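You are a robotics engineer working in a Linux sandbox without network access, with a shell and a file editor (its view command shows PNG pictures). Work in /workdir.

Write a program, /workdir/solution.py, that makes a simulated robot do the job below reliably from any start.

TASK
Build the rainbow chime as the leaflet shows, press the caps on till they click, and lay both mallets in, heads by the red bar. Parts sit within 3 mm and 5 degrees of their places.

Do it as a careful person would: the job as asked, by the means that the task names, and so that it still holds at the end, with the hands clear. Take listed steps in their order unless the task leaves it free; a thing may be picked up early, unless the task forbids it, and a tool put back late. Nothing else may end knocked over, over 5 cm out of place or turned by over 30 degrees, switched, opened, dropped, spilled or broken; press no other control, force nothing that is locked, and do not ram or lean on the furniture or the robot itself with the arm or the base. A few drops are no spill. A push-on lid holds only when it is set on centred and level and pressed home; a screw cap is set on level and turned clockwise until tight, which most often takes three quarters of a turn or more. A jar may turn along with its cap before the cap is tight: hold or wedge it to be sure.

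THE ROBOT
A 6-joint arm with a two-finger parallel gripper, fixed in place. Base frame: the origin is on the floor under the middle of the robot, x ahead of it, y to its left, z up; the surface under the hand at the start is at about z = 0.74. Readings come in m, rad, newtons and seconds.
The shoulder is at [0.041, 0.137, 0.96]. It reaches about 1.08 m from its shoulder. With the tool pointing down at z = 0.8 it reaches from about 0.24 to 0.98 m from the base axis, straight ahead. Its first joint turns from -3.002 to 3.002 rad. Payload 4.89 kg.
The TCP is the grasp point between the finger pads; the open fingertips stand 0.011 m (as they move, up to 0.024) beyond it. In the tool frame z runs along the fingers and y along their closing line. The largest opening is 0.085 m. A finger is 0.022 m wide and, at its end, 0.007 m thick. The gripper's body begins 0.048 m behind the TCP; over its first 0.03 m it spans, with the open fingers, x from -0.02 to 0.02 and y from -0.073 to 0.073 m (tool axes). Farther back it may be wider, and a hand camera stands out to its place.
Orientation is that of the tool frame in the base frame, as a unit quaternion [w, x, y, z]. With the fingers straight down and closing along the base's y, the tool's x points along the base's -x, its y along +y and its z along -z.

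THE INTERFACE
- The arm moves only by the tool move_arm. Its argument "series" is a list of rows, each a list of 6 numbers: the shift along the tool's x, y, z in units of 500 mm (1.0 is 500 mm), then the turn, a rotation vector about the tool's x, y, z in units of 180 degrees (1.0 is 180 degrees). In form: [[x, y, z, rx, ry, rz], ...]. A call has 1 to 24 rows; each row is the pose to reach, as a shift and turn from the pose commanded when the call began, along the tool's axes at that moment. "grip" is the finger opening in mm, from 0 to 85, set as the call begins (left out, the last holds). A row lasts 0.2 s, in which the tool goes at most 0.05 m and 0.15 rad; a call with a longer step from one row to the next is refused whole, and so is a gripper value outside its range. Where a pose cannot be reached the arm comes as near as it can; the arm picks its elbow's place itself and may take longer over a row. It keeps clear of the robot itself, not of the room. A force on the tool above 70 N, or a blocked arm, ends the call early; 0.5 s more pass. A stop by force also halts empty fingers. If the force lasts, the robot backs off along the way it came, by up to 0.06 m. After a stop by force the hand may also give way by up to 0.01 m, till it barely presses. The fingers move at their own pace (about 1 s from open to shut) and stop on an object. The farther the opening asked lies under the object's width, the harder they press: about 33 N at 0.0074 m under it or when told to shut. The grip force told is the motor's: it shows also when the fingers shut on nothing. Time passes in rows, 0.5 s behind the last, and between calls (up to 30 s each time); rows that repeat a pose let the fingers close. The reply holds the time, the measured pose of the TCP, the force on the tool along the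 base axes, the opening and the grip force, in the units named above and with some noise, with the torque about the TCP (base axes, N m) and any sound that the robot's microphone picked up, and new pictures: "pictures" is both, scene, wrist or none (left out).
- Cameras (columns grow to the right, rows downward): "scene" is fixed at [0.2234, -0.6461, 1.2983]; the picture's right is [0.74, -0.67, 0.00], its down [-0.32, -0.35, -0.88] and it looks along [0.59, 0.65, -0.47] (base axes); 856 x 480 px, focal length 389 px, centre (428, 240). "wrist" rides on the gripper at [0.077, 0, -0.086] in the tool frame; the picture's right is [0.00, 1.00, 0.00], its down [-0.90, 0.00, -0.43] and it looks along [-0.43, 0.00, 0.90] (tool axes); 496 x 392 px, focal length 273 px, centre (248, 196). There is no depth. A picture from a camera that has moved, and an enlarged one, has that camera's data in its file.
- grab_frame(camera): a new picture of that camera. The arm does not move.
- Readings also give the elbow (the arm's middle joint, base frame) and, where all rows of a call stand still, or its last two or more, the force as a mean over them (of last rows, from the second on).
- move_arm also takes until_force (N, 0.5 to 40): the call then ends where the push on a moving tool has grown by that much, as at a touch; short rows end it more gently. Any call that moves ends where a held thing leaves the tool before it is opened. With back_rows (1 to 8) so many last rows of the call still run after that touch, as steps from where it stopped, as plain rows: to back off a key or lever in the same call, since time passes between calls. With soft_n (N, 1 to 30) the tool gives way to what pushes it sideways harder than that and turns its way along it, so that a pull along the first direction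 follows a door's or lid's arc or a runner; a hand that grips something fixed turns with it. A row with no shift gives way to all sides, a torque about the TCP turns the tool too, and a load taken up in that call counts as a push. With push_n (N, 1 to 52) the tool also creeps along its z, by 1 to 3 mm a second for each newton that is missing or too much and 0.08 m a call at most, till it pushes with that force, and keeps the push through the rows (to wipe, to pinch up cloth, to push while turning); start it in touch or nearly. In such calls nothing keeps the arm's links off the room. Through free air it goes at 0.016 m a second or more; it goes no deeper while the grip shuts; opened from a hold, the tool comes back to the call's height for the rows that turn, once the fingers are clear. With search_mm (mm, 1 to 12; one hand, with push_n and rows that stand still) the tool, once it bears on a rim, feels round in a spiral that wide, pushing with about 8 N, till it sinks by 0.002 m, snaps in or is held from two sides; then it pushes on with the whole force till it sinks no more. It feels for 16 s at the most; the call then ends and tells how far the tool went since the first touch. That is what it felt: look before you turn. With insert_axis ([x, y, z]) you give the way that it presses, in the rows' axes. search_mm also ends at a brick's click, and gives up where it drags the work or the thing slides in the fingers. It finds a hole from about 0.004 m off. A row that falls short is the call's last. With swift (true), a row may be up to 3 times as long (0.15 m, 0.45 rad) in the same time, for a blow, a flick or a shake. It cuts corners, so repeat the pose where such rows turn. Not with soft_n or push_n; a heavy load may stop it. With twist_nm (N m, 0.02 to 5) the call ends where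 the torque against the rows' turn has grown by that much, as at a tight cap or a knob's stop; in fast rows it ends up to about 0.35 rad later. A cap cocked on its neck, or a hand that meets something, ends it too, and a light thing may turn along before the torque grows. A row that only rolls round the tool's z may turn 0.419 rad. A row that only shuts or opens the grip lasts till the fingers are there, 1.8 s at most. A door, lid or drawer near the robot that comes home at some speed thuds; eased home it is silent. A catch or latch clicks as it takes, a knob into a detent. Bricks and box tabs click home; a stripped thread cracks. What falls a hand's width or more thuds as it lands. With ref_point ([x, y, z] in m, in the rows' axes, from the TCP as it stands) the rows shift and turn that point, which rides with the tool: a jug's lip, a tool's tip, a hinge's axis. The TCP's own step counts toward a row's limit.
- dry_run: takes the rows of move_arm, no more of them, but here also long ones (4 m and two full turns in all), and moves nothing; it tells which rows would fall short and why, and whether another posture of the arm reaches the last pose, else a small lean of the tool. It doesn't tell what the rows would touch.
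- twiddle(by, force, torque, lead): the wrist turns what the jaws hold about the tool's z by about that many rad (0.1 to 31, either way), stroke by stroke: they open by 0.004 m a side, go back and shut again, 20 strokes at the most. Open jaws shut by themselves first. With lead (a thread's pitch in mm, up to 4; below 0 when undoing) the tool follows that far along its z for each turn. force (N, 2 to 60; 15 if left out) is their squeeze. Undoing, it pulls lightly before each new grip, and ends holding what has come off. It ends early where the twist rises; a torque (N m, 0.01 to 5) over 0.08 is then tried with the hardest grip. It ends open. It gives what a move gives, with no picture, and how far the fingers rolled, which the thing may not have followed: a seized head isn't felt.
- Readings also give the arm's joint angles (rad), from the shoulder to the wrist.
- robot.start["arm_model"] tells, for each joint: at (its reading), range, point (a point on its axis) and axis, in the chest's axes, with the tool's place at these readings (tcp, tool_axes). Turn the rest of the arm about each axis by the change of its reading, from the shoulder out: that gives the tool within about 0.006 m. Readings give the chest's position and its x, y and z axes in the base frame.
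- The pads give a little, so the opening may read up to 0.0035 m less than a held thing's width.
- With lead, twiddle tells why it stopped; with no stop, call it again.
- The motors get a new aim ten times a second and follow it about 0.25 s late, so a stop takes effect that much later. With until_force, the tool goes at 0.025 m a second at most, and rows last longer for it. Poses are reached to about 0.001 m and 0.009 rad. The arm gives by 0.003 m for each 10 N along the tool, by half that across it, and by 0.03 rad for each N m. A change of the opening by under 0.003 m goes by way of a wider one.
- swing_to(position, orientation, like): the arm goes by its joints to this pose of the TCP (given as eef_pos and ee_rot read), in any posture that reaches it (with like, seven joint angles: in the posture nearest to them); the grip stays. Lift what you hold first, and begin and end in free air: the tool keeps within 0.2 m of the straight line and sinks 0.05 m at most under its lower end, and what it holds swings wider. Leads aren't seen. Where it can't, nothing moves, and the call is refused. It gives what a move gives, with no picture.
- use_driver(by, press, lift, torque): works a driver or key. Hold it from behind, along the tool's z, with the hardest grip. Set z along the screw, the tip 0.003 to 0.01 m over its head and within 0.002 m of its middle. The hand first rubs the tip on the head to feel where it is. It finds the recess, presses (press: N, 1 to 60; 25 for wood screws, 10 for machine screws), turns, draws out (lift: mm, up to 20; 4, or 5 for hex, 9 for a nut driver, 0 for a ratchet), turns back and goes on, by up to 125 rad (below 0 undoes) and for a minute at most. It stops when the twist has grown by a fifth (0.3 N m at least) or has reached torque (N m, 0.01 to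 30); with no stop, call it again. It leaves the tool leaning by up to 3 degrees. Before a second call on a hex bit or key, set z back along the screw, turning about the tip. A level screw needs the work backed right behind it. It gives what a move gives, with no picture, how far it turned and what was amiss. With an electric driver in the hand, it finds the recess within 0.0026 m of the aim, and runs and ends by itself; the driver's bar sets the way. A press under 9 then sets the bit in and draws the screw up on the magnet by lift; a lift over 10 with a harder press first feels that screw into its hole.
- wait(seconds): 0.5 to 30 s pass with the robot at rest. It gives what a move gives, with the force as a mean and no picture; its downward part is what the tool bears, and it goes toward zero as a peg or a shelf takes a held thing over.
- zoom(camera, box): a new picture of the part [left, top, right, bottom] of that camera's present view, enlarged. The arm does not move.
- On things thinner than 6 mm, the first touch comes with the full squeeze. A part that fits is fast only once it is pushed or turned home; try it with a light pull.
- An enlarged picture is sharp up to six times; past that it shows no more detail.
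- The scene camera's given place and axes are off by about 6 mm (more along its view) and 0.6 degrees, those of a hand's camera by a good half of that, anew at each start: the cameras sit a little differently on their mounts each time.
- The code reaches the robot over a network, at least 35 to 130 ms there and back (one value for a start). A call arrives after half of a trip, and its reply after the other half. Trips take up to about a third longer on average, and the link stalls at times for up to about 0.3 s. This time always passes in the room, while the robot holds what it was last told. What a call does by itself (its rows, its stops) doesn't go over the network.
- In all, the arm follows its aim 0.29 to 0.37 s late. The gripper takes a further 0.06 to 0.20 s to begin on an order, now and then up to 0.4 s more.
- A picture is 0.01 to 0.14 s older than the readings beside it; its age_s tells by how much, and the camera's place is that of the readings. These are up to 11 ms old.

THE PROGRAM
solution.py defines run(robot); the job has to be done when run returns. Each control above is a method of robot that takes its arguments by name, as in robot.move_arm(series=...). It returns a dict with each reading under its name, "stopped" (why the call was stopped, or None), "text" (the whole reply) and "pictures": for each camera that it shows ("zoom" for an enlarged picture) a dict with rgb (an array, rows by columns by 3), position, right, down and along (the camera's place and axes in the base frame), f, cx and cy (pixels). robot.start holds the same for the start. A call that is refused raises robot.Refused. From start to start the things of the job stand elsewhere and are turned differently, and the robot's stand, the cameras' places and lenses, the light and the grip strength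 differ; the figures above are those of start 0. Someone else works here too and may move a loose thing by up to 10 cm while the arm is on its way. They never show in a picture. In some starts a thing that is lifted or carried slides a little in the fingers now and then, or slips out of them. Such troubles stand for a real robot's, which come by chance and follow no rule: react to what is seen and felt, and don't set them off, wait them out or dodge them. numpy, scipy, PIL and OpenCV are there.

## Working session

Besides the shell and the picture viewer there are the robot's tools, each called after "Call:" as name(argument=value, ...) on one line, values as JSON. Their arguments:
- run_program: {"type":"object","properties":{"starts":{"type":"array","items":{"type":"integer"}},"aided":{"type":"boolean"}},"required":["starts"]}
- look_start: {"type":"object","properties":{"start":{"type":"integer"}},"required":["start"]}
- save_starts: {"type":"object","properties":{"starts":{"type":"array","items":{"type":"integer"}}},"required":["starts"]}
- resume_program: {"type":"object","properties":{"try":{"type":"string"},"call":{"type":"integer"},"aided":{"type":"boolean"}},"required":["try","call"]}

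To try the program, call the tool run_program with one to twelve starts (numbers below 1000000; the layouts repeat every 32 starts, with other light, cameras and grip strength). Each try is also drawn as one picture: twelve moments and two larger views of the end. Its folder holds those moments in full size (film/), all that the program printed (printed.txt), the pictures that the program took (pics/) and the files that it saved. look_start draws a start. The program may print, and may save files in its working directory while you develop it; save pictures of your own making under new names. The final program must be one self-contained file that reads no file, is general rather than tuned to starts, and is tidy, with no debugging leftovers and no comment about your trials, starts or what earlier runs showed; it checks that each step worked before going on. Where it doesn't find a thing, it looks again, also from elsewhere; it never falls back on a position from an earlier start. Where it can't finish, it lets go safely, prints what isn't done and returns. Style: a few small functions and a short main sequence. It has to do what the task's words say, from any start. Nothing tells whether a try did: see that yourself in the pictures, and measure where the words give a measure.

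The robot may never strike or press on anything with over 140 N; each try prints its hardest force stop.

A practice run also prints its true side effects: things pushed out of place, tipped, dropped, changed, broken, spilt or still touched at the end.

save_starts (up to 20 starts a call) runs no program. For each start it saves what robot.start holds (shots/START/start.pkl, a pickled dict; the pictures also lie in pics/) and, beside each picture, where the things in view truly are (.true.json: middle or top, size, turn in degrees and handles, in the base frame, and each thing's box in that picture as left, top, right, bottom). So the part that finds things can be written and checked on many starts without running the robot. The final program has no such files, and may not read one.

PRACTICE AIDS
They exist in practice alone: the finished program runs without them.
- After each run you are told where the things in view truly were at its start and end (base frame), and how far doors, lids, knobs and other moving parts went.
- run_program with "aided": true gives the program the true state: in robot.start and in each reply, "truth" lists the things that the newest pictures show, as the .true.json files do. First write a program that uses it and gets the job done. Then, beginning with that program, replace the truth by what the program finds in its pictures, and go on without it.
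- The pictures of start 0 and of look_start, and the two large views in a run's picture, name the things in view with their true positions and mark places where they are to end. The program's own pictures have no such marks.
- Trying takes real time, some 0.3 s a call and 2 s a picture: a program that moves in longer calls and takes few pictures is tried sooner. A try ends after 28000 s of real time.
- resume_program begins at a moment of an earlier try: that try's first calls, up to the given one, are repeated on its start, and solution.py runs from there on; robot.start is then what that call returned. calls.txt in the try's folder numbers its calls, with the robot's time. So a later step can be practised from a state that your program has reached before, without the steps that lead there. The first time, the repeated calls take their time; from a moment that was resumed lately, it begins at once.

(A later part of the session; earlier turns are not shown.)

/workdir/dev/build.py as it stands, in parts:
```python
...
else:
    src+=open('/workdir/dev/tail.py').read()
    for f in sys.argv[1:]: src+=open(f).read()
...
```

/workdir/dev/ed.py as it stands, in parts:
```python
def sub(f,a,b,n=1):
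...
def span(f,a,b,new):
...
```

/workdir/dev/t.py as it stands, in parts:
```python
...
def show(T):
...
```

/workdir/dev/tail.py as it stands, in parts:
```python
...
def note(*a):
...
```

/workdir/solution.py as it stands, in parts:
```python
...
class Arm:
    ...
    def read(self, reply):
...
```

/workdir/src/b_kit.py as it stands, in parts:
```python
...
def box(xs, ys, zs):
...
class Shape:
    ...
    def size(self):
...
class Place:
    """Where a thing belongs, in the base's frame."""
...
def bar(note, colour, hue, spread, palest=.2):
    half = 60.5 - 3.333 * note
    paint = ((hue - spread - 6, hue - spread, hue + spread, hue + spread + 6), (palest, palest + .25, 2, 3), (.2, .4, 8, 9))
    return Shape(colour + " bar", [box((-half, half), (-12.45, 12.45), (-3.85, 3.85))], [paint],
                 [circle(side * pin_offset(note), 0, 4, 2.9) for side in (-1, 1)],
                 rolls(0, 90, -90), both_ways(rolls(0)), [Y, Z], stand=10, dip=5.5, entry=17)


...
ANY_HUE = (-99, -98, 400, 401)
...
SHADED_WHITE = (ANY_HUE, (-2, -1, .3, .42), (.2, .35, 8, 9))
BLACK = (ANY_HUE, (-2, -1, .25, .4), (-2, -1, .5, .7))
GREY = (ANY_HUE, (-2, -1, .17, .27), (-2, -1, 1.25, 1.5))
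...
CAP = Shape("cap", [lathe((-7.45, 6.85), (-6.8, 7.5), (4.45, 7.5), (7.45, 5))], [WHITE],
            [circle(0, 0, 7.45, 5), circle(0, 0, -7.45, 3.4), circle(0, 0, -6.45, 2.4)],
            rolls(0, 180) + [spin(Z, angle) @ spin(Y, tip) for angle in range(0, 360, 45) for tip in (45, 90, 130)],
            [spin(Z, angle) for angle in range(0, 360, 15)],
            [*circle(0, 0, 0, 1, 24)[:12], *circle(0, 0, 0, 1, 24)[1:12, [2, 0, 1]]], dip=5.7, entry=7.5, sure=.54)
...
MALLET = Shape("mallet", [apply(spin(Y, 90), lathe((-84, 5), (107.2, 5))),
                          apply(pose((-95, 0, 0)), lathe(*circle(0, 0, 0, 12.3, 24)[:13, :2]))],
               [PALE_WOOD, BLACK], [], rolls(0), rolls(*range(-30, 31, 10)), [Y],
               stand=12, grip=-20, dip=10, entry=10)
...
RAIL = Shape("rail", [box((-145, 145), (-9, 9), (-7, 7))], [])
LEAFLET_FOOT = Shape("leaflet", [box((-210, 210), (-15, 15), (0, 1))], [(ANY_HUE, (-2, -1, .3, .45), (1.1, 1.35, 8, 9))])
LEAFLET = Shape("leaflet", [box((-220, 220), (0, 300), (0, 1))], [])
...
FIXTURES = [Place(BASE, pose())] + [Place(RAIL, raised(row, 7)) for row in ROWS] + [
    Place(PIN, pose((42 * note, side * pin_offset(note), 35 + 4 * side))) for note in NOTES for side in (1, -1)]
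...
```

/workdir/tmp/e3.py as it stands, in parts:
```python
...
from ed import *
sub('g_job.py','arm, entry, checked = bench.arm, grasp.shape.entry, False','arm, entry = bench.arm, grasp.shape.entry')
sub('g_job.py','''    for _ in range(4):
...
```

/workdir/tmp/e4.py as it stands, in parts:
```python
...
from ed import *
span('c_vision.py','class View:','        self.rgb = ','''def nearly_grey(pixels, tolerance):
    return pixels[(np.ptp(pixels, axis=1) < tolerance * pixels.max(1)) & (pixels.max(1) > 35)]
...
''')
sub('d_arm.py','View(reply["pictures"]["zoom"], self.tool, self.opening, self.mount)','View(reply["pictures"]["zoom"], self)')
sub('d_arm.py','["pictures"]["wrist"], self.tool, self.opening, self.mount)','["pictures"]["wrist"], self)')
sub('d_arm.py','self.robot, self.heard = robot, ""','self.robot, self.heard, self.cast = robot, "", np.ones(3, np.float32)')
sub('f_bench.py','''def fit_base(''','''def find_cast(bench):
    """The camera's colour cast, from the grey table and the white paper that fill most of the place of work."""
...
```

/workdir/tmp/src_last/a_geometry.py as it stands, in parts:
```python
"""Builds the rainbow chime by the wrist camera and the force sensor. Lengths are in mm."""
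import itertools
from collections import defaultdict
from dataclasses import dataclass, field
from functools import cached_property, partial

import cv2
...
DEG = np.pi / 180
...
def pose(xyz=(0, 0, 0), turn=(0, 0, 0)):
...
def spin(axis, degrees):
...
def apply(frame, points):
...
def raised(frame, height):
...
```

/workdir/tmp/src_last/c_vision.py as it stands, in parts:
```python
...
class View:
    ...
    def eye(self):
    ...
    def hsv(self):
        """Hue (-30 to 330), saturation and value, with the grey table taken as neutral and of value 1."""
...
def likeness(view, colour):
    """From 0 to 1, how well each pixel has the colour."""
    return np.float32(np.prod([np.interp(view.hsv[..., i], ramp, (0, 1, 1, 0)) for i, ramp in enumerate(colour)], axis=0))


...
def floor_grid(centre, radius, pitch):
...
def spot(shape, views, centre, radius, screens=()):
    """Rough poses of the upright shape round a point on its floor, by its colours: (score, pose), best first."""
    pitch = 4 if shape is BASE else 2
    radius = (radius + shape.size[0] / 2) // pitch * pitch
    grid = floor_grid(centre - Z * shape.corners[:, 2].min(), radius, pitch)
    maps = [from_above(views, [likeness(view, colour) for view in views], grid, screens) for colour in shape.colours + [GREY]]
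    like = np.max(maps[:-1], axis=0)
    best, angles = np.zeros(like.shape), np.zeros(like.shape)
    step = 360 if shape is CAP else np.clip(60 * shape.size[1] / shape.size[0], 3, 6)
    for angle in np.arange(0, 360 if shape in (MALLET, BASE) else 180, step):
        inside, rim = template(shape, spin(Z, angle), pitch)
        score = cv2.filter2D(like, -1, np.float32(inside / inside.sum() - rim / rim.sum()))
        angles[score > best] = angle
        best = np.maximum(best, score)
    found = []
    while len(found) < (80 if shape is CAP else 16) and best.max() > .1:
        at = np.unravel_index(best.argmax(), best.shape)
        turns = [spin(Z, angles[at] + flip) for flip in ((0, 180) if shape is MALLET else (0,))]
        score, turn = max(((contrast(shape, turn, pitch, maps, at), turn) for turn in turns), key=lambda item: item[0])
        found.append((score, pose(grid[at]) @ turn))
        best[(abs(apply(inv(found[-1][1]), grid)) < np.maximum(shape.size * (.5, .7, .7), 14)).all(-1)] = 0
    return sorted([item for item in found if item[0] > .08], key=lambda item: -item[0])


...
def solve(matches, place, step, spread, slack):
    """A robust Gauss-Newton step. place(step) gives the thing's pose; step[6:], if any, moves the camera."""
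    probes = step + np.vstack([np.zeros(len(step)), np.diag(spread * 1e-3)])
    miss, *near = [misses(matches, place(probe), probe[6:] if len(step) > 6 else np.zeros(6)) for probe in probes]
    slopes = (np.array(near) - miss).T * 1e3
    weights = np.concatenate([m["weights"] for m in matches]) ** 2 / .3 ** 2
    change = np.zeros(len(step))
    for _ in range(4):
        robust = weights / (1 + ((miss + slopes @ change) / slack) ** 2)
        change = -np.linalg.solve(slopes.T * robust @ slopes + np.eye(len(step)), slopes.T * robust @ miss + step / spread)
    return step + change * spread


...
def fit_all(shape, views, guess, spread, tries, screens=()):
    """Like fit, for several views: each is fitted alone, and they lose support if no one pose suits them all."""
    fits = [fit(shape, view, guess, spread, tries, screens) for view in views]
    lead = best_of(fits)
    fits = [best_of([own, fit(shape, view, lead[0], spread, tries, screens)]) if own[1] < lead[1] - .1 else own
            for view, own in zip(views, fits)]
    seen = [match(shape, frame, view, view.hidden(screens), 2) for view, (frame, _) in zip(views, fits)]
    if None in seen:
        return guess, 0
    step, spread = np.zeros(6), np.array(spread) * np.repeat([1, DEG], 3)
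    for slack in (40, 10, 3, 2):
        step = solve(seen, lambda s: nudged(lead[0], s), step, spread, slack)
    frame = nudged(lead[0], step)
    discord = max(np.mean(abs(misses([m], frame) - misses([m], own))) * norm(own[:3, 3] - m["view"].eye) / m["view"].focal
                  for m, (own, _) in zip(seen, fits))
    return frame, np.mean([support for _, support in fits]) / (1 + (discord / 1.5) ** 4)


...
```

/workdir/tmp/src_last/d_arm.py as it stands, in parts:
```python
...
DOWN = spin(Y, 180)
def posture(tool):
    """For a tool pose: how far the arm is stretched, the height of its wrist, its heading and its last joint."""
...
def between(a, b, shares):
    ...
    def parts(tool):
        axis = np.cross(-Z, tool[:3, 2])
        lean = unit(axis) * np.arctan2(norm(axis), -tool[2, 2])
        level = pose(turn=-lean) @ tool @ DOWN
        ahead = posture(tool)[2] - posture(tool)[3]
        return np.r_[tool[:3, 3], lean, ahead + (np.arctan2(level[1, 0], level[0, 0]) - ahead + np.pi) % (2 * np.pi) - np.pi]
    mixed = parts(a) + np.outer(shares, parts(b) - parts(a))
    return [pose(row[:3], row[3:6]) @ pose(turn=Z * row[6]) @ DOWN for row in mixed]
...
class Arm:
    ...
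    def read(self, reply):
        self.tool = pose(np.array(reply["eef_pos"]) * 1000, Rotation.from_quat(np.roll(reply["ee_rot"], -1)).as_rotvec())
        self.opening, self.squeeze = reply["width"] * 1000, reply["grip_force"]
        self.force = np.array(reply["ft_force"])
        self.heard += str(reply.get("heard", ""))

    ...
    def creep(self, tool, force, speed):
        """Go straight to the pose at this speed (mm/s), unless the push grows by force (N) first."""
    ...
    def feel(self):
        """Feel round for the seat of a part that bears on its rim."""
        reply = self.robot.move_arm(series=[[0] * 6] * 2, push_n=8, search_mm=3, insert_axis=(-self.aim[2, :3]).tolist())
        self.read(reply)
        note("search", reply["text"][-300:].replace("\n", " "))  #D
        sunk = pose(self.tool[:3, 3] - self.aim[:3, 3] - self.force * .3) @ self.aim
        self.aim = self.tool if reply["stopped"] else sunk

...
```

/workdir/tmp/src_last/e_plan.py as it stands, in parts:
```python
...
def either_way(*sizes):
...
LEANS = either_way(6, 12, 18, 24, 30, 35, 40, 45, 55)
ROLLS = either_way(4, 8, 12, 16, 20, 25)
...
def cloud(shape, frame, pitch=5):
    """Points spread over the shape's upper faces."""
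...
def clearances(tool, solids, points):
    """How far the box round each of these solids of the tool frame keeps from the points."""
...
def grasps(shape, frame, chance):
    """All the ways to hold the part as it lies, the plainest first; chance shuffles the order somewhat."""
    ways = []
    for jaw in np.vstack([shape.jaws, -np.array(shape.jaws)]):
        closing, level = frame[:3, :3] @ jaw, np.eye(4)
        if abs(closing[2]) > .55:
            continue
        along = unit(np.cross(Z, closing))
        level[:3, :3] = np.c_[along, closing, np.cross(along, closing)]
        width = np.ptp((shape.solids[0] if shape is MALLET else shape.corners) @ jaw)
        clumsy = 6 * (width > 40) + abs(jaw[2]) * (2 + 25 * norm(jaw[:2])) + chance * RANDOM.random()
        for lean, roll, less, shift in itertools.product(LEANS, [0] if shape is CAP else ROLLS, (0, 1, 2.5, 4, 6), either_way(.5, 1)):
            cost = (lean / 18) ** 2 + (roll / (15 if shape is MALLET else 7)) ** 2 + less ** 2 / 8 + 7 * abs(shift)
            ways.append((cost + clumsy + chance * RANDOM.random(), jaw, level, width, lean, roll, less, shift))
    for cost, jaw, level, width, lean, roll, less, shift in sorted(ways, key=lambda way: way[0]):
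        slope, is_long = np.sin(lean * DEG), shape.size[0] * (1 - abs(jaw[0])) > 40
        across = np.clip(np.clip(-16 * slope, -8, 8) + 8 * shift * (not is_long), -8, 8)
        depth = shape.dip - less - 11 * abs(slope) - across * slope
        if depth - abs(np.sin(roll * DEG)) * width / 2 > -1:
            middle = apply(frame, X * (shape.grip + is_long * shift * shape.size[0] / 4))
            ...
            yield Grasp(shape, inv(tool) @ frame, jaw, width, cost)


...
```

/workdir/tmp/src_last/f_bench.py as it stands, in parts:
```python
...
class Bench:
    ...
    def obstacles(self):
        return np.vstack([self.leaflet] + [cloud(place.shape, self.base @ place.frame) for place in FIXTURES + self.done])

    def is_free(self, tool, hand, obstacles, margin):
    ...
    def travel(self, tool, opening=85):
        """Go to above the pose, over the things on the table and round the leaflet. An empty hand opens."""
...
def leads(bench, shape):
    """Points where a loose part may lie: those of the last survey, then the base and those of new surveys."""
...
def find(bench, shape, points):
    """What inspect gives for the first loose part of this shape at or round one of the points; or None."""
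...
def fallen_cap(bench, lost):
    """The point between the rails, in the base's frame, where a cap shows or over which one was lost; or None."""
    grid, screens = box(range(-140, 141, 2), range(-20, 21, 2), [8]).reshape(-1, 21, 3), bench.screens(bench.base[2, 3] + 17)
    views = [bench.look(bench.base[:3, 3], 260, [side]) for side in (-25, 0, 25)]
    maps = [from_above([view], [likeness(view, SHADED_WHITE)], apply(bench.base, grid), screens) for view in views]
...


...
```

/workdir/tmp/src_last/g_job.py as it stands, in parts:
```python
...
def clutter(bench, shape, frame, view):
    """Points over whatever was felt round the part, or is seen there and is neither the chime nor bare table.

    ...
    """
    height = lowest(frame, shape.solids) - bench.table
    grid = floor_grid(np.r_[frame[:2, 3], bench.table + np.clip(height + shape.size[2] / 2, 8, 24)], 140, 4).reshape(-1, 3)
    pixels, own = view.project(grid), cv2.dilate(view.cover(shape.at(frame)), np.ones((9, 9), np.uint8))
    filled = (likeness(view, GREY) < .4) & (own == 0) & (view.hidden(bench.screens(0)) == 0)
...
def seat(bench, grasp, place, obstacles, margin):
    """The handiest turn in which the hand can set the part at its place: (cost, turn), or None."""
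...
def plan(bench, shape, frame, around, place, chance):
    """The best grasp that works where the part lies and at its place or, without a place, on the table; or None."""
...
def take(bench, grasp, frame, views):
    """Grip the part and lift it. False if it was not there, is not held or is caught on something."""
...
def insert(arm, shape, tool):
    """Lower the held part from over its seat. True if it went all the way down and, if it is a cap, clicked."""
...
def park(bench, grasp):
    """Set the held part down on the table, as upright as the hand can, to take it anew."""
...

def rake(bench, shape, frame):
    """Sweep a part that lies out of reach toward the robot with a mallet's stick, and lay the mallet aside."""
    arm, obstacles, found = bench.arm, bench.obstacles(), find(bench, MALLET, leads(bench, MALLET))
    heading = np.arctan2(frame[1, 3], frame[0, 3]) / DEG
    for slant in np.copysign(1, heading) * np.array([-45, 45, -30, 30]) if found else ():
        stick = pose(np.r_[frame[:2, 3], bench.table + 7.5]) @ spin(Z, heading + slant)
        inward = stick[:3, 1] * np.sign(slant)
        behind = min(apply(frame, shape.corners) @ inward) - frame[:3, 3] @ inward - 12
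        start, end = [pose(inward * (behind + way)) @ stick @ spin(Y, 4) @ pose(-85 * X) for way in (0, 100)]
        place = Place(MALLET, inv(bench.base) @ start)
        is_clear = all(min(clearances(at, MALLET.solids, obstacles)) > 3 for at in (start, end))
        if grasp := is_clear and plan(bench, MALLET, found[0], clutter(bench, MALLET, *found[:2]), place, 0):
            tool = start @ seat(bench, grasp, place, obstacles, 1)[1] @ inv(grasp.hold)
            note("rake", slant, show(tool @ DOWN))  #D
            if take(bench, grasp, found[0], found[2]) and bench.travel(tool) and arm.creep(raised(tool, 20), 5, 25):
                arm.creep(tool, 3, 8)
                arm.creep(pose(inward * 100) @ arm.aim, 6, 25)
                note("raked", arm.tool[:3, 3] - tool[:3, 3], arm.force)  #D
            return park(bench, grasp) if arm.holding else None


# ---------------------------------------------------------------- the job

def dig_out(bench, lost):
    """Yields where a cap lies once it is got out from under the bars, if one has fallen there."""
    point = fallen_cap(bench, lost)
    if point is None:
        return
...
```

```bash
cd /workdir/dev; cat > ../tmp/e5.py <<'E'
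import sys; sys.path.insert(0,'/workdir/dev')
from ed import *
sub('b_kit.py','''    half = 60.5 - 3.333 * note
    paint = ((hue - spread - 6, hue - spread, hue + spread, hue + spread + 6), (palest, palest + .25, 2, 3), (.2, .4, 8, 9))
''','''    half, low, high = 60.5 - 3.333 * note, hue - spread, hue + spread
    paint = ((low - 6, low, high, high + 6), (palest, palest + .25, 2, 3), (.2, .4, 8, 9))
''')
sub('b_kit.py','[(ANY_HUE, (-2, -1, .3, .45), (1.1, 1.35, 8, 9))])','[PAPER])')
sub('b_kit.py','BLACK = (','PAPER = (ANY_HUE, (-2, -1, .3, .45), (1.1, 1.35, 8, 9))\nBLACK = (')
sub('c_vision.py','''    return np.float32(np.prod([np.interp(view.hsv[..., i], ramp, (0, 1, 1, 0)) for i, ramp in enumerate(colour)], axis=0))
''','''    factors = [np.interp(view.hsv[..., channel], ramp, (0, 1, 1, 0)) for channel, ramp in enumerate(colour)]
    return np.float32(np.prod(factors, axis=0))
''')
sub('c_vision.py','grid, screens) for colour in shape.colours + [GREY]]','grid, screens)\n            for colour in shape.colours + [GREY]]')
sub('c_vision.py','''        robust = weights / (1 + ((miss + slopes @ change) / slack) ** 2)
        change = -np.linalg.solve(slopes.T * robust @ slopes + np.eye(len(step)), slopes.T * robust @ miss + step / spread)
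''','''        weighted = slopes.T * weights / (1 + ((miss + slopes @ change) / slack) ** 2)
        change = -np.linalg.solve(weighted @ slopes + np.eye(len(step)), weighted @ miss + step / spread)
''')
sub('c_vision.py','''* norm(own[:3, 3] - m["view"].eye) / m["view"].focal
                  for m, (own, _) in zip(seen, fits))''','''* norm(own[:3, 3] - view.eye) / view.focal
                  for view, m, (own, _) in zip(views, seen, fits))''')
sub('d_arm.py','''        ahead = posture(tool)[2] - posture(tool)[3]
        return np.r_[tool[:3, 3], lean, ahead + (np.arctan2(level[1, 0], level[0, 0]) - ahead + np.pi) % (2 * np.pi) - np.pi]
''','''        yaw, ahead = np.arctan2(level[1, 0], level[0, 0]), posture(tool)[2] - posture(tool)[3]
        return np.r_[tool[:3, 3], lean, ahead + (yaw - ahead + np.pi) % (2 * np.pi) - np.pi]
''')
sub('d_arm.py','''        self.tool = pose(np.array(reply["eef_pos"]) * 1000, Rotation.from_quat(np.roll(reply["ee_rot"], -1)).as_rotvec())
''','''        turn = Rotation.from_quat(np.roll(reply["ee_rot"], -1)).as_rotvec()
        self.tool = pose(np.array(reply["eef_pos"]) * 1000, turn)
''')
sub('d_arm.py','''        reply = self.robot.move_arm(series=[[0] * 6] * 2, push_n=8, search_mm=3, insert_axis=(-self.aim[2, :3]).tolist())
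''','''        downward = (-self.aim[2, :3]).tolist()
        reply = self.robot.move_arm(series=[[0] * 6] * 2, push_n=8, search_mm=3, insert_axis=downward)
''')
sub('e_plan.py','''    ways = []
    for jaw''','''    variants = list(itertools.product(LEANS, [0] if shape is CAP else ROLLS, (0, 1, 2.5, 4, 6), either_way(.5, 1)))
    ways = []
    for jaw''')
sub('e_plan.py','in itertools.product(LEANS, [0] if shape is CAP else ROLLS, (0, 1, 2.5, 4, 6), either_way(.5, 1)):','in variants:')
sub('f_bench.py','''        return np.vstack([self.leaflet] + [cloud(place.shape, self.base @ place.frame) for place in FIXTURES + self.done])
''','''        chime = [cloud(place.shape, self.base @ place.frame) for place in FIXTURES + self.done]
        return np.vstack([self.leaflet] + chime)
''')
sub('f_bench.py','''    grid, screens = box(range(-140, 141, 2), range(-20, 21, 2), [8]).reshape(-1, 21, 3), bench.screens(bench.base[2, 3] + 17)
''','''    grid = box(range(-140, 141, 2), range(-20, 21, 2), [8]).reshape(-1, 21, 3)
    screens = bench.screens(bench.base[2, 3] + 17)
''')
sub('g_job.py','''    grid = floor_grid(np.r_[frame[:2, 3], bench.table + np.clip(height + shape.size[2] / 2, 8, 24)], 140, 4).reshape(-1, 3)
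''','''    level = bench.table + np.clip(height + shape.size[2] / 2, 8, 24)
    grid = floor_grid(np.r_[frame[:2, 3], level], 140, 4).reshape(-1, 3)
''')
span('g_job.py','def rake(','# ---------------------------------------------------------------- the job','''def rake(bench, shape, frame):
    """Sweep a part that lies out of reach toward the robot with a mallet's stick, and lay the mallet aside."""
    arm, obstacles, found = bench.arm, bench.obstacles(), find(bench, MALLET, leads(bench, MALLET))
    if not found:
        return
    mallet, wide, nears = found
    heading = np.arctan2(frame[1, 3], frame[0, 3]) / DEG
    for slant in np.copysign(1, heading) * np.array([-45, 45, -30, 30]):
        stick = pose(np.r_[frame[:2, 3], bench.table + 7.5]) @ spin(Z, heading + slant)
        inward = stick[:3, 1] * np.sign(slant)
        behind = min(apply(frame, shape.corners) @ inward) - frame[:3, 3] @ inward - 12
        start, end = [pose(inward * (behind + way)) @ stick @ spin(Y, 4) @ pose(-85 * X) for way in (0, 100)]
        place = Place(MALLET, inv(bench.base) @ start)
        is_clear = all(min(clearances(at, MALLET.solids, obstacles)) > 3 for at in (start, end))
        if grasp := is_clear and plan(bench, MALLET, mallet, clutter(bench, MALLET, mallet, wide), place, 0):
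            tool = start @ seat(bench, grasp, place, obstacles, 1)[1] @ inv(grasp.hold)
            note("rake", slant, show(tool @ DOWN))  #D
            if take(bench, grasp, mallet, nears) and bench.travel(tool) and arm.creep(raised(tool, 20), 5, 25):
                arm.creep(tool, 3, 8)
                arm.creep(pose(inward * 100) @ arm.aim, 6, 25)
                note("raked", arm.tool[:3, 3] - tool[:3, 3], arm.force)  #D
            if arm.holding:
                park(bench, grasp)
            return


''')
sub('a_geometry.py','''"""Builds the rainbow chime by the wrist camera and the force sensor. Lengths are in mm."""
''','''"""Builds the rainbow chime by the wrist camera and the force sensor. Lengths are in mm.

The leaflet's steps are: cork strips, bars, caps, cradles, mallets. Each part is spotted by its colour, measured by
fitting its outline to the pictures, gripped, measured again in the fingers and lowered onto its place by feel.
"""
''')
E
python ../tmp/e5.py; python build.py final; cd ..; awk 'length>120' solution.py | wc -l; sed -n '/^# -* the job/,$p' solution.py; cd dev; python w11.py 028_start130:red:56 2>&1 | tail -2; grep -m1 "inspect red" ../runs/028_start130/notes.txt
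```

```text
1336 lines
0
# ---------------------------------------------------------------- the job

def dig_out(bench, lost):
    """Yields where a cap lies once it is got out from under the bars, if one has fallen there."""
    point = fallen_cap(bench, lost)
    if point is None:
        return
    for bar_place, cap_place in zip(*STEPS[1:3]):
        if cap_place not in bench.done and abs(bar_place.frame[0, 3] - point[0]) < 45:
            bench.done.remove(bar_place)
            fetch(bench, bar_place.shape, [apply(bench.base, bar_place.frame[:3, 3])])
            bench.survey()
    aside = fetch(bench, CAP, [apply(bench.base, point)])
    build(bench, STEPS[1])
    yield aside


def fetch(bench, shape, first, place=None):
    """Fetch a part, looking first at the given points, and build it in or, without a place, lay it aside.

    One that lies badly is put right first. Gives the point where a part was laid aside.
    """
    arm, bench.bumps = bench.arm, []
    for attempt in range(14):
        fallen = dig_out(bench, first[0]) if attempt and place and shape is CAP else ()
        found = find(bench, shape, itertools.chain(first, fallen, leads(bench, shape)))
        if not found:
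            raise Unfinished(f"no loose {shape.name} was found")
        frame, wide, nears = found
        around = clutter(bench, shape, frame, wide)
        direct = place and tilt(frame) < 35 and plan(bench, shape, frame, around, place, attempt)
        grasp = direct or plan(bench, shape, frame, around, None, attempt)
        if not grasp and norm(frame[:3, 3] - SHOULDER) > 1050:
            rake(bench, shape, frame)
            first = [frame[:3, 3]]
            continue
        if not grasp:
            drag(bench, shape, frame, way_out(bench, shape, frame, around))
            bench.bumps = []
        elif take(bench, grasp, frame, nears) and direct and measure(arm, grasp) and put(bench, grasp, place):
            return bench.done.append(place)
        if was_held := arm.holding:
            park(bench, grasp)
        first = [np.r_[(arm.tool @ inv(BACK))[:2, 3], bench.table + 10], bench.centre]
        if was_held and not place:
            return first[0]
    raise Unfinished(f"the {shape.name} would not go in")


def in_order(bench, step):
    """The step's places. Caps go on farthest from their heap first, so that none is carried over capped bars."""
    heap = candidates(bench, CAP, bench.views, MIDDLE, 560, ())[:len(step)] if step[0].shape is CAP else []
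    return sorted(step, key=lambda place: -sum(norm(gap(cap, bench.base @ place.frame)[:3]) for cap in heap))


def build(bench, step):
    """Fill the places of one step of the leaflet, then check them all and redo those that are amiss."""
    if bench.done:
        bench.survey()
    for redo in (False, True, True):
        for place in in_order(bench, step):
            if place not in bench.done:
                fetch(bench, place.shape, [apply(bench.base, place.frame[:3, 3])] * redo, place)
        follow_base(bench)
        amiss = [place for place in step if not is_seated(bench, place)]
        bench.done = [place for place in bench.done if place not in amiss]
        if not amiss:
            return
    raise Unfinished(f"the {amiss[0].shape.name} does not stay in its place")


def run(robot):
    bench = Bench(Arm(robot))
    try:
        get_bearings(bench)
        for step in STEPS:
            build(bench, step)
    except (Unfinished, robot.Refused) as reason:
        if bench.arm.holding:
            park(bench, bench.grasp)
        left = [place.shape.name for step in STEPS for place in step if place not in bench.done]
        print(f"Stopped: {reason}. Not built in: {', '.join(left)}.")
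    bench.travel(bench.arm.aim)
       ~~~~~~~~~~~~~~~~~~~~~~~~~~~~~~~~~~~~~^^^
IndexError: list index out of range
 159.7 c123 p50 inspect red bar [802.8 397.6 752.9  -0.7   0.1  97.9] 0.8
```

```bash
cd /workdir; ls; wc -l solution.py; python -c "import ast;ast.parse(open('solution.py').read())"; ls -t | head; ls tries 2>/dev/null | tail -5
```

```text
dev
pics
runs
shots
solution.py
src
start0
tmp
1336 solution.py
solution.py
tmp
dev
runs
src
shots
pics
start0
```

```bash
cd /workdir; sed -n 1,520p solution.py
```

```text
"""Builds the rainbow chime by the wrist camera and the force sensor. Lengths are in mm.

The leaflet's steps are: cork strips, bars, caps, cradles, mallets. Each part is spotted by its colour, measured by
fitting its outline to the pictures, gripped, measured again in the fingers and lowered onto its place by feel.
"""
import itertools
from collections import defaultdict
from dataclasses import dataclass, field
from functools import cached_property, partial

import cv2
import numpy as np
from numpy.linalg import inv, norm
from scipy.ndimage import gaussian_filter1d
from scipy.spatial.transform import Rotation
from scipy.stats import gmean

DEG = np.pi / 180
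X, Y, Z = np.eye(3)
RANDOM = np.random.default_rng(0)


# ---------------------------------------------------------------- poses (4 x 4 matrices)

def pose(xyz=(0, 0, 0), turn=(0, 0, 0)):
    out = np.eye(4)
    out[:3, :3] = cv2.Rodrigues(np.array(turn, float))[0]
    out[:3, 3] = xyz
    return out


def spin(axis, degrees):
    return pose(turn=axis * degrees * DEG)


def apply(frame, points):
    return points @ frame[:3, :3].T + frame[:3, 3]


def raised(frame, height):
    return pose(Z * height) @ frame


def gap(a, b):
    """Shift and rotation vector that lead from a to b, in a's axes."""
    step = inv(a) @ b
    return np.r_[step[:3, 3], Rotation.from_matrix(step[:3, :3]).as_rotvec()]


def nudged(frame, step, axes=np.eye(3)):
    """The frame shifted and turned about its own origin by a 6-vector given in these axes."""
    out = pose(turn=axes @ step[3:]) @ frame
    out[:3, 3] = frame[:3, 3] + axes @ step[:3]
    return out


def tilt(frame):
    return np.arccos(np.clip(frame[2, 2], -1, 1)) / DEG


def lowest(frame, solids):
    return apply(frame, np.vstack(solids))[:, 2].min()


def unit(vectors):
    return vectors / (norm(vectors, axis=-1, keepdims=True) + 1e-9)


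# ---------------------------------------------------------------- the kit and the hand

def box(xs, ys, zs):
    return np.array(list(itertools.product(xs, ys, zs)), float)


def circle(x, y, z, radius, count=32):
    angle = np.linspace(0, 2 * np.pi, count, endpoint=False)
    return np.c_[x + radius * np.cos(angle), y + radius * np.sin(angle), np.full(count, z)]


def lathe(*rings):
    """A round solid about z, from (z, radius) pairs."""
    return np.vstack([circle(0, 0, z, radius) for z, radius in rings])


def pin_offset(note):
    return 33.6 - 1.8333 * note


def rolls(*angles):
    return [spin(X, angle) for angle in angles]


def both_ways(turns):
    return [spin(Z, angle) @ turn for angle in (0, 180) for turn in turns]


@dataclass(eq=False)
class Shape:
    """A kind of thing, about its middle: x runs along it and z is up."""
    name: str
    solids: list                                 # convex pieces, each a set of corners
    colours: list                                # (hue, saturation, value), each the four corners of a ramp
    marks: list = field(default_factory=list)    # outlines on its upper and lower faces
    rests: list = field(default_factory=list)    # turns in which it may come to lie, upright first
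    turns: list = field(default_factory=list)    # turns in which it fills its place just as well
    jaws: list = field(default_factory=list)     # lines along which the fingers may close on it
    twins: list = field(default_factory=list)    # shifts after which it looks much the same
    stand: float = 0                             # its usual height over the table
    grip: float = 0                              # where along x it is held
    dip: float = 0                               # how far under its middle the fingertips reach at most
    entry: float = 0                             # how far it sinks from the first touch to its seat
    sure: float = .4                             # the least support at which it counts as recognised

    @cached_property
    def corners(self):
        return np.vstack(self.solids)

    @cached_property
    def size(self):
        return np.ptp(self.corners, axis=0)

    def at(self, frame):
        return [apply(frame, solid) for solid in self.solids]


@dataclass(eq=False)
class Place:
    """Where a thing belongs, in the base's frame."""
    shape: Shape
    frame: np.ndarray


def bar(note, colour, hue, spread, palest=.2):
    half, low, high = 60.5 - 3.333 * note, hue - spread, hue + spread
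    paint = ((low - 6, low, high, high + 6), (palest, palest + .25, 2, 3), (.2, .4, 8, 9))
    return Shape(colour + " bar", [box((-half, half), (-12.45, 12.45), (-3.85, 3.85))], [paint],
                 [circle(side * pin_offset(note), 0, 4, 2.9) for side in (-1, 1)],
                 rolls(0, 90, -90), both_ways(rolls(0)), [Y, Z], stand=10, dip=5.5, entry=17)


def rectangle(xs, ys, z):
    return box(xs, ys, [z])[[0, 1, 3, 2]]


NOTES = range(-3, 4)
ANY_HUE = (-99, -98, 400, 401)
PALE_WOOD = ((20, 26, 40, 46), (.15, .3, .55, .7), (.4, .8, 8, 9))
DARK_WOOD = ((2, 10, 26, 31), (.2, .35, 2, 3), (.05, .15, 1.1, 1.4))
COLOURED = (ANY_HUE, (.25, .4, 2, 3), (.1, .2, 8, 9))
WHITE = (ANY_HUE, (-2, -1, .25, .4), (.7, 1.9, 8, 9))
SHADED_WHITE = (ANY_HUE, (-2, -1, .3, .42), (.2, .35, 8, 9))
PAPER = (ANY_HUE, (-2, -1, .3, .45), (1.1, 1.35, 8, 9))
BLACK = (ANY_HUE, (-2, -1, .25, .4), (-2, -1, .5, .7))
GREY = (ANY_HUE, (-2, -1, .17, .27), (-2, -1, 1.25, 1.5))
TEETH = [((-11.1, 11.1), (-8.5, 8.5)), ((23, 31.8), (25.5, 31.8)), ((-31.8, -23), (-31.8, -25.5))]

BARS = [bar(note, *paint) for note, paint in zip(NOTES, [
    ("red", 0, 9), ("orange", 27, 8, .58), ("yellow", 52, 8), ("green", 120, 25),
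    ("teal", 181, 14), ("blue", 223, 14), ("purple", 282, 20)])]
STRIP = Shape("cork strip", [box((-139.9, 139.9), (-8, 8), (-4, 4))], [PALE_WOOD],
              [circle(42 * note, 0, 4, 2.5) for note in NOTES],
              rolls(0, 90, -90), both_ways(rolls(0, -4, 4)), [Y, Z], [pose(42 * X), pose(-42 * X)],
              stand=10, dip=3.5, entry=25)
CAP = Shape("cap", [lathe((-7.45, 6.85), (-6.8, 7.5), (4.45, 7.5), (7.45, 5))], [WHITE],
            [circle(0, 0, 7.45, 5), circle(0, 0, -7.45, 3.4), circle(0, 0, -6.45, 2.4)],
            rolls(0, 180) + [spin(Z, angle) @ spin(Y, tip) for angle in range(0, 360, 45) for tip in (45, 90, 130)],
            [spin(Z, angle) for angle in range(0, 360, 15)],
            [*circle(0, 0, 0, 1, 24)[:12], *circle(0, 0, 0, 1, 24)[1:12, [2, 0, 1]]], dip=5.7, entry=7.5, sure=.54)
CRADLE = Shape("cradle", [box((-31.8, 31.8), (-6.8, 6.8), (-13.75, 5.1))]
               + [np.vstack([box(foot, (-6.8, 6.8), [5.1]), box(top, (-6.8, 6.8), [13.75])]) for foot, top in TEETH],
               [DARK_WOOD], [rectangle(top, (-6.8, 6.8), 13.75) for _, top in TEETH]
               + [rectangle((-31.8, 31.8), (-6.8, 6.8), -13.75)],
               rolls(0, 90, -90, 180), both_ways(rolls(0)), [Y, X, Z], dip=5.5, entry=8, sure=.32)
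MALLET = Shape("mallet", [apply(spin(Y, 90), lathe((-84, 5), (107.2, 5))),
                          apply(pose((-95, 0, 0)), lathe(*circle(0, 0, 0, 12.3, 24)[:13, :2]))],
               [PALE_WOOD, BLACK], [], rolls(0), rolls(*range(-30, 31, 10)), [Y],
               stand=12, grip=-20, dip=10, entry=10)
BASE = Shape("base", [np.vstack([circle(u, v, z, 8.6, 24) for u, v, z in box((-146.1, 146.1), (-146.1, 66.1), [0])])],
             [COLOURED], [circle(42 * note, 0, 0, 8) for note in NOTES]
             + [rectangle((u - 7.45, u + 7.45), (-146.4, -81.6), 0) for u in (-65, 65)], stand=18)
RAIL = Shape("rail", [box((-145, 145), (-9, 9), (-7, 7))], [])
LEAFLET_FOOT = Shape("leaflet", [box((-210, 210), (-15, 15), (0, 1))], [PAPER])
LEAFLET = Shape("leaflet", [box((-220, 220), (0, 300), (0, 1))], [])
PIN = Shape("pin", [box((-2, 2), (-2, 2), (-17, 0))], [])

# Places in the base's frame: the origin is its green dot, x runs from red to purple and y to the tall pins.
ROWS = [pose((0, side * 33.6, 0), Z * side * -2.5 * DEG) for side in (1, -1)]
FIXTURES = [Place(BASE, pose())] + [Place(RAIL, raised(row, 7)) for row in ROWS] + [
    Place(PIN, pose((42 * note, side * pin_offset(note), 35 + 4 * side))) for note in NOTES for side in (1, -1)]
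STEPS = [[Place(STRIP, raised(row, 18)) for row in ROWS],
         [Place(shape, pose((42 * note, 0, 26), Z * 90 * DEG)) for note, shape in zip(NOTES, BARS)],
         [Place(CAP, pose((42 * note, pin_offset(note), 39))) for note in NOTES],
         [Place(CRADLE, pose((u, -114.1, 5.75), Z * 90 * DEG)) for u in (-65, 65)],
         [Place(MALLET, pose((-7.5, v, 16.2))) for v in (-97, -131)]]

# The rest of the hand, in the tool frame: body, camera, its bracket and the wrist.
BODY = [box((-38, 38), (-45, 45), (-150, -70)), box((58, 100), (-18, 18), (-118, -76)),
        box((0, 80), (-15, 15), (-118, -90)), box((-50, 50), (-50, 50), (-290, -150))]


def fingertip(opening):
    """How far the fingertips stand beyond the TCP."""
    return np.sqrt(57.15 ** 2 - (opening / 2 - 4.9) ** 2) - 33.4


def fingers(opening):
    """The fingers as boxes in the tool frame, from the pads back to the hand's body."""
    y, z = opening / 2, fingertip(opening)
    one = [box((-11, 11), (y, y + 7), (z - 38, z)), box((-7.5, 7.5), (y + 7, y + 15), (z - 38, z - 12)),
           box((-13, 13), (y + 1, y + 19), (-70, z - 40)), box((-8, 8), (y + 10, min(y + 44, 73)), (-70, z - 39)),
           box((-20, 20), (8, 73), (-80, -48))]
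    return one + [solid * (1, -1, 1) for solid in one]


# ---------------------------------------------------------------- pictures

def camera_turn(picture):
    return Rotation.from_matrix(np.array([picture[name] for name in ("right", "down", "along")]).T).as_rotvec()


def nearly_grey(pixels, tolerance):
    return pixels[(np.ptp(pixels, axis=1) < tolerance * pixels.max(1)) & (pixels.max(1) > 35)]


class View:
    """A wrist picture with the hand's state. All views share the camera's mount (from the TCP) and colour cast."""

    def __init__(self, picture, arm):
        self.given = pose(arm.tool[:3, 3], camera_turn(picture))
        self.focal, self.centre = picture["f"], np.array([picture["cx"], picture["cy"]]) - .5
        self.tool, self.opening, self.mount, self.cast = arm.tool, arm.opening, arm.mount, arm.cast
        self.rgb = cv2.GaussianBlur(picture["rgb"].astype(np.float32), (0, 0), .6)
        self.tone = (self.rgb - .6 * self.rgb.mean(2, keepdims=True)) / np.percentile(self.rgb, 70)

    @property
    def eye(self):
        return (self.given @ self.mount)[:3, 3]

    def project(self, points, step=np.zeros(6)):
        local = apply(inv(self.given @ self.mount @ pose(step[:3], step[3:])), points)
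        return local[..., :2] / np.maximum(local[..., 2:], 5) * self.focal + self.centre

    def hidden(self, screens=()):
        """The mask of the pixels on or near the fingers, the screens and the picture's rim."""
        solids = [apply(self.tool, solid) for solid in fingers(self.opening)] + list(screens)
        return cv2.dilate(self.cover(solids), np.ones((7, 7), np.uint8), borderValue=1)

    def cover(self, solids):
        """The mask of the pixels that these solids fill."""
        mask = np.zeros(self.rgb.shape[:2], np.uint8)
        for solid in solids:
            cv2.fillConvexPoly(mask, cv2.convexHull(np.int32(self.project(solid) * 8)), 1, shift=3)
        return mask

    @cached_property
    def hsv(self):
        """Hue (-30 to 330), saturation and value, with the grey table taken as neutral and of value 1."""
        pixels = self.rgb[self.hidden() == 0] / self.cast
        grey = nearly_grey(pixels, .12)
        table = self.cast * np.median(grey if len(grey) > 500 else pixels.mean(1), axis=0)
        hsv = cv2.cvtColor(self.rgb / table, cv2.COLOR_RGB2HSV)
        hsv[..., 0] = (hsv[..., 0] + 30) % 360 - 30
        return hsv


def sample(image, pixels, outside=0):
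    flat = np.float32(pixels).reshape(-1, pixels.shape[-2], 2)
    values = cv2.remap(image, flat, None, cv2.INTER_LINEAR, borderValue=outside)
    return values.reshape(pixels.shape[:-1] + image.shape[2:])


def likeness(view, colour):
    """From 0 to 1, how well each pixel has the colour."""
    factors = [np.interp(view.hsv[..., channel], ramp, (0, 1, 1, 0)) for channel, ramp in enumerate(colour)]
    return np.float32(np.prod(factors, axis=0))


def colour_share(shape, frame, view):
    """How much of the shape in this pose has the shape's colours. Each fifth of a long one must have them."""
    like = np.max([likeness(view, colour) for colour in shape.colours], axis=0)
    shown = view.cover(shape.at(frame)) > view.hidden()
    cuts = np.linspace(-.5, .5, 6 if shape in (STRIP, MALLET) else 2)
    pieces = [apply(frame, box(ends, (-.5, .5), (-.5, .5)) * shape.size) for ends in zip(cuts, cuts[1:])]
    shares = [like[shown & (view.cover([piece]) > 0)] for piece in pieces]
    return gmean([share.mean() + .01 for share in shares if len(share) > 20] or [.01])


def floor_grid(centre, radius, pitch):
    steps = np.arange(-radius, radius + 1, pitch)
    return centre + steps[None, :, None] * X + steps[:, None, None] * Y


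def from_above(views, images, grid, screens=()):
    """The images laid on the grid's points, the nearest view counting most; nearly 0 where none shows a point."""
    total, weight = .08e-9, 1e-9
    for view, image in zip(views, images):
        pixels = view.project(grid)
        near = np.float32(300 / norm(grid - view.eye, axis=-1)) ** 4
        shown = near * (sample(1 - view.hidden(screens), pixels) > 0)
        total, weight = total + shown * sample(image, pixels), weight + shown
    return np.float32(total / weight)


def template(shape, turn, pitch):
    """Masks, with the shape's origin in the middle, of its footprint and of the rim round that."""
    half = int(norm(shape.corners, axis=1).max() / pitch + 16 / pitch)
    inside = np.zeros((2 * half + 1,) * 2, np.uint8)
    for solid in shape.at(turn):
        cv2.fillConvexPoly(inside, cv2.convexHull(np.int32((solid[:, :2] / pitch + half) * 8)), 1, shift=3)
    away = cv2.distanceTransform(1 - inside, cv2.DIST_L2, 3) * pitch
    return inside > 0, (away > 3) & (away < 13)


def contrast(shape, turn, pitch, maps, at):
    """How well the shape stands out at a cell: in its own colours, unlike each side of its rim, on the table."""
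    inside, rim = template(shape, turn, pitch)
    *likes, grey = [cv2.getRectSubPix(image, inside.shape, (float(at[1]), float(at[0]))) for image in maps]
    local = apply(inv(turn), floor_grid(0, len(inside) // 2 * pitch, pitch)) - shape.corners.mean(0) * Y
    side = np.where(abs(local[..., 0]) - shape.size[0] / 2 > abs(local[..., 1]) - shape.size[1] / 2,
                    2 * np.sign(local[..., 0]), np.sign(local[..., 1]))
    owns, steps = [], []
    for like, zone in zip(likes, [local[..., 0] > -80, local[..., 0] < -84] if shape is MALLET else [True]):
        sides = [rim & zone & (side == which) for which in (-2, -1, 1, 2)]
        around = [like[cells].mean() for cells in sides if cells.any()]
        worst = np.percentile(like[rim], 95) if shape is CAP else max(around)
        owns.append(like[inside & zone].mean())
        steps.append(owns[-1] - (np.mean(around) + worst) / 2)
    return min(*owns, np.mean(steps)) * (.4 + .6 * grey[rim].mean())


def spot(shape, views, centre, radius, screens=()):
    """Rough poses of the upright shape round a point on its floor, by its colours: (score, pose), best first."""
    pitch = 4 if shape is BASE else 2
    radius = (radius + shape.size[0] / 2) // pitch * pitch
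    grid = floor_grid(centre - Z * shape.corners[:, 2].min(), radius, pitch)
    maps = [from_above(views, [likeness(view, colour) for view in views], grid, screens)
            for colour in shape.colours + [GREY]]
    like = np.max(maps[:-1], axis=0)
    best, angles = np.zeros(like.shape), np.zeros(like.shape)
    step = 360 if shape is CAP else np.clip(60 * shape.size[1] / shape.size[0], 3, 6)
    for angle in np.arange(0, 360 if shape in (MALLET, BASE) else 180, step):
        inside, rim = template(shape, spin(Z, angle), pitch)
        score = cv2.filter2D(like, -1, np.float32(inside / inside.sum() - rim / rim.sum()))
        angles[score > best] = angle
        best = np.maximum(best, score)
    found = []
    while len(found) < (80 if shape is CAP else 16) and best.max() > .1:
        at = np.unravel_index(best.argmax(), best.shape)
        turns = [spin(Z, angles[at] + flip) for flip in ((0, 180) if shape is MALLET else (0,))]
        score, turn = max(((contrast(shape, turn, pitch, maps, at), turn) for turn in turns), key=lambda item: item[0])
        found.append((score, pose(grid[at]) @ turn))
        best[(abs(apply(inv(found[-1][1]), grid)) < np.maximum(shape.size * (.5, .7, .7), 14)).all(-1)] = 0
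    return sorted([item for item in found if item[0] > .08], key=lambda item: -item[0])


# ---------------------------------------------------------------- fitting a shape to the edges in pictures

def along_loop(loop, pixels, spacing):
    """Evenly spaced points on a closed line, and its normals in the picture."""
    steps = np.roll(pixels, -1, axis=0) - pixels
    ends = np.r_[0, np.cumsum(norm(steps, axis=1))]
    count = int(np.clip(ends[-1] / spacing, 12, 250))
    at = (np.arange(count) + .5) * ends[-1] / count
    side = np.searchsorted(ends, at) - 1
    share = ((at - ends[side]) / np.diff(ends)[side])[:, None]
    return loop[side] * (1 - share) + np.roll(loop, -1, axis=0)[side] * share, unit(steps[side, ::-1] * (1, -1))


def outline(shape, frame, view, hidden):
    """The shape's visible edge points in its own frame, their normals in the picture and their groups."""
    filled = view.cover(shape.at(frame))
    points, normals, groups = [], [], []
    height = apply(inv(frame), view.eye)[2]
    facing = [mark for mark in shape.marks if height * np.copysign(1, mark[0, 2]) > 20]
    for index, loop in enumerate(shape.solids + facing):
        pixels, is_solid = view.project(apply(frame, loop)), index < len(shape.solids)
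        order = cv2.convexHull(np.float32(pixels), returnPoints=False)[:, 0]
        where, normal = along_loop(loop[order], pixels[order], 4)
        at = view.project(apply(frame, where))
        keep = sample(hidden, at, 1) == 0
        if is_solid:
            keep &= sample(filled, at + 2 * normal) == 0
        lengthwise = unit(view.project(apply(frame, where + X)) - at)
        points.append(where[keep])
        normals.append(normal[keep])
        groups.append((abs((lengthwise * normal).sum(1)) > .7)[keep] if is_solid else np.full(keep.sum(), 2))
    return np.vstack(points), np.vstack(normals), np.concatenate(groups)


def find_edges(view, pixels, normals, reach):
    """For each pixel, the offset of the likeliest edge along its normal, and how clear that edge is (0 to 1)."""
    offsets = np.arange(-reach - 2, reach + 2.1, .5)
    profile = sample(view.tone, pixels[:, None] + offsets[:, None] * normals[:, None])
    slope = norm(gaussian_filter1d(profile, 1.2, axis=1, order=1, mode="nearest"), axis=2) * 2
    before, here, after = slope[:, :-2], slope[:, 1:-1], slope[:, 2:]
    offsets = offsets[1:-1]
    clear = here / (here + .02) * (here >= before) * (here >= after) * (abs(offsets) <= reach)
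    at = np.arange(len(pixels)), (clear * np.sqrt(here) * np.exp(-(offsets / reach) ** 2)).argmax(1)
    fine = .25 * (before[at] - after[at]) / (before[at] - 2 * here[at] + after[at] - 1e-9)
    return offsets[at[1]] + np.clip(fine, -.25, .25), clear[at]


def match(shape, frame, view, hidden, reach):
    points, normals, groups = outline(shape, frame, view, hidden)
    if len(points) < 12:
        return None
    pixels = view.project(apply(frame, points))
    offsets, clear = find_edges(view, pixels, normals, reach)
    agree = clear * np.exp(-(offsets / 1.3) ** 2)
    support = np.mean([agree[groups == group].mean() for group in range(3) if (groups == group).sum() > 3])
    return dict(view=view, points=points, normals=normals, edges=pixels + offsets[:, None] * normals,
                weights=clear * 6 / np.sqrt(len(points) + 30), support=support)


def misses(matches, frame, camera=np.zeros(6)):
    """How far the shape's outline in this pose lies from the matched edges, in pixels."""
    return np.concatenate([((m["view"].project(apply(frame, m["points"]), camera) - m["edges"]) * m["normals"]).sum(1)
                           for m in matches])


def solve(matches, place, step, spread, slack):
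    """A robust Gauss-Newton step. place(step) gives the thing's pose; step[6:], if any, moves the camera."""
    probes = step + np.vstack([np.zeros(len(step)), np.diag(spread * 1e-3)])
    miss, *near = [misses(matches, place(probe), probe[6:] if len(step) > 6 else np.zeros(6)) for probe in probes]
    slopes = (np.array(near) - miss).T * 1e3
    weights = np.concatenate([m["weights"] for m in matches]) ** 2 / .3 ** 2
    change = np.zeros(len(step))
    for _ in range(4):
        weighted = slopes.T * weights / (1 + ((miss + slopes @ change) / slack) ** 2)
        change = -np.linalg.solve(weighted @ slopes + np.eye(len(step)), weighted @ miss + step / spread)
    return step + change * spread


def best_of(fits):
    return max(fits, key=lambda item: item[1])


def fit(shape, view, guess, spread, tries, screens=(), axes=np.eye(3), enough=.7):
    """The pose near the guess that suits the edges in the view best, and its support (0 to 1).

    spread is how far off the guess may be along and about the axes (mm, degrees); screens may hide the shape.
    """
    spread, hidden, best = np.array(spread) * np.repeat([1, DEG], 3), view.hidden(screens), (guess, 0)
    for attempt in range(tries):
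        step = RANDOM.normal(size=6) * spread * np.clip((attempt - 2) / 6, 0, 1)
        for reach in (22, 14, 9, 6, 4, 3, 2, 2)[5 if attempt == 0 else 2 * (attempt % 2):]:
            if found := match(shape, nudged(guess, step, axes), view, hidden, reach):
                step = solve([found], lambda s: nudged(guess, s[:6], axes), step, spread, reach / 4)
        found = match(shape, nudged(guess, step, axes), view, hidden, 5)
        if found and found["support"] > best[1]:
            best = nudged(guess, step, axes), found["support"]
        if best[1] > enough:
            break
    return best


def fit_all(shape, views, guess, spread, tries, screens=()):
    """Like fit, for several views: each is fitted alone, and they lose support if no one pose suits them all."""
    fits = [fit(shape, view, guess, spread, tries, screens) for view in views]
    lead = best_of(fits)
    fits = [best_of([own, fit(shape, view, lead[0], spread, tries, screens)]) if own[1] < lead[1] - .1 else own
            for view, own in zip(views, fits)]
    seen = [match(shape, frame, view, view.hidden(screens), 2) for view, (frame, _) in zip(views, fits)]
    if None in seen:
        return guess, 0
    step, spread = np.zeros(6), np.array(spread) * np.repeat([1, DEG], 3)
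    for slack in (40, 10, 3, 2):
        step = solve(seen, lambda s: nudged(lead[0], s), step, spread, slack)
    frame = nudged(lead[0], step)
    discord = max(np.mean(abs(misses([m], frame) - misses([m], own))) * norm(own[:3, 3] - view.eye) / view.focal
                  for view, m, (own, _) in zip(views, seen, fits))
    return frame, np.mean([support for _, support in fits]) / (1 + (discord / 1.5) ** 4)


def best_twin(shape, views, found, screens=()):
    """The fit that was found, or that of a look-alike pose if its edges and colours suit the views better."""
    twins = [fit_all(shape, views, found[0] @ twin, (2, 2, 2, .3, .3, .5), 3, screens) for twin in shape.twins]
    if not twins:
        return found
    return max([found] + twins, key=lambda item: item[1] * sum(colour_share(shape, item[0], view) for view in views))


def recognise(shape, views, guesses, screens):
    """The pose and support of a part near one of the upright guesses, on whatever side it lies and however it leans.

    screens(pose) gives what may hide a part in that pose.
    """
    def refined(guess, spread, tries):
        return best_twin(shape, views, fit_all(shape, views, guess, spread, tries, screens(guess)), screens(guess))

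    level, loose, fits = (2, 2, 3, .3, .3, 4), (3, 3, 4, 10, 10, 10), []
    for guess in guesses:
        fits.append(refined(guess, level, 8))
        if fits[-1][1] > .68:
            return fits[-1]
    rough = [fit(shape, views[-1], raised(guess @ rest, shape.corners[:, 2].min() - lowest(rest, shape.solids)), loose,
                 max(4, 40 // len(shape.rests)), screens(guess)) for guess in guesses[:2] for rest in shape.rests]
    for frame, _ in sorted(rough, key=lambda item: -item[1])[:4]:
        frame, support = refined(frame, loose, 10)
        fits.append((frame, support - .05 - .05 * (tilt(frame) > 30)))
    return best_of(fits)


# ---------------------------------------------------------------- the arm

SHOULDER = np.array([60, 0, 960])
TABLE = 740
DOWN = spin(Y, 180)


def posture(tool):
    """For a tool pose: how far the arm is stretched, the height of its wrist, its heading and its last joint."""
    wrist = tool[:3, 3] - 242 * tool[:3, 2] - SHOULDER
    heading = np.arctan2(wrist[1], wrist[0]) - np.arcsin(min(134 / norm(wrist[:2]), 1))
    across = np.array([-np.sin(heading), np.cos(heading), 0])
    link = unit(np.cross(tool[:3, 2], across))
    knuckle = wrist - 100 * link - 134 * across
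    return norm(knuckle), knuckle[2] + SHOULDER[2], heading, np.arctan2(tool[:3, 1] @ link, -tool[:3, 0] @ link)
```

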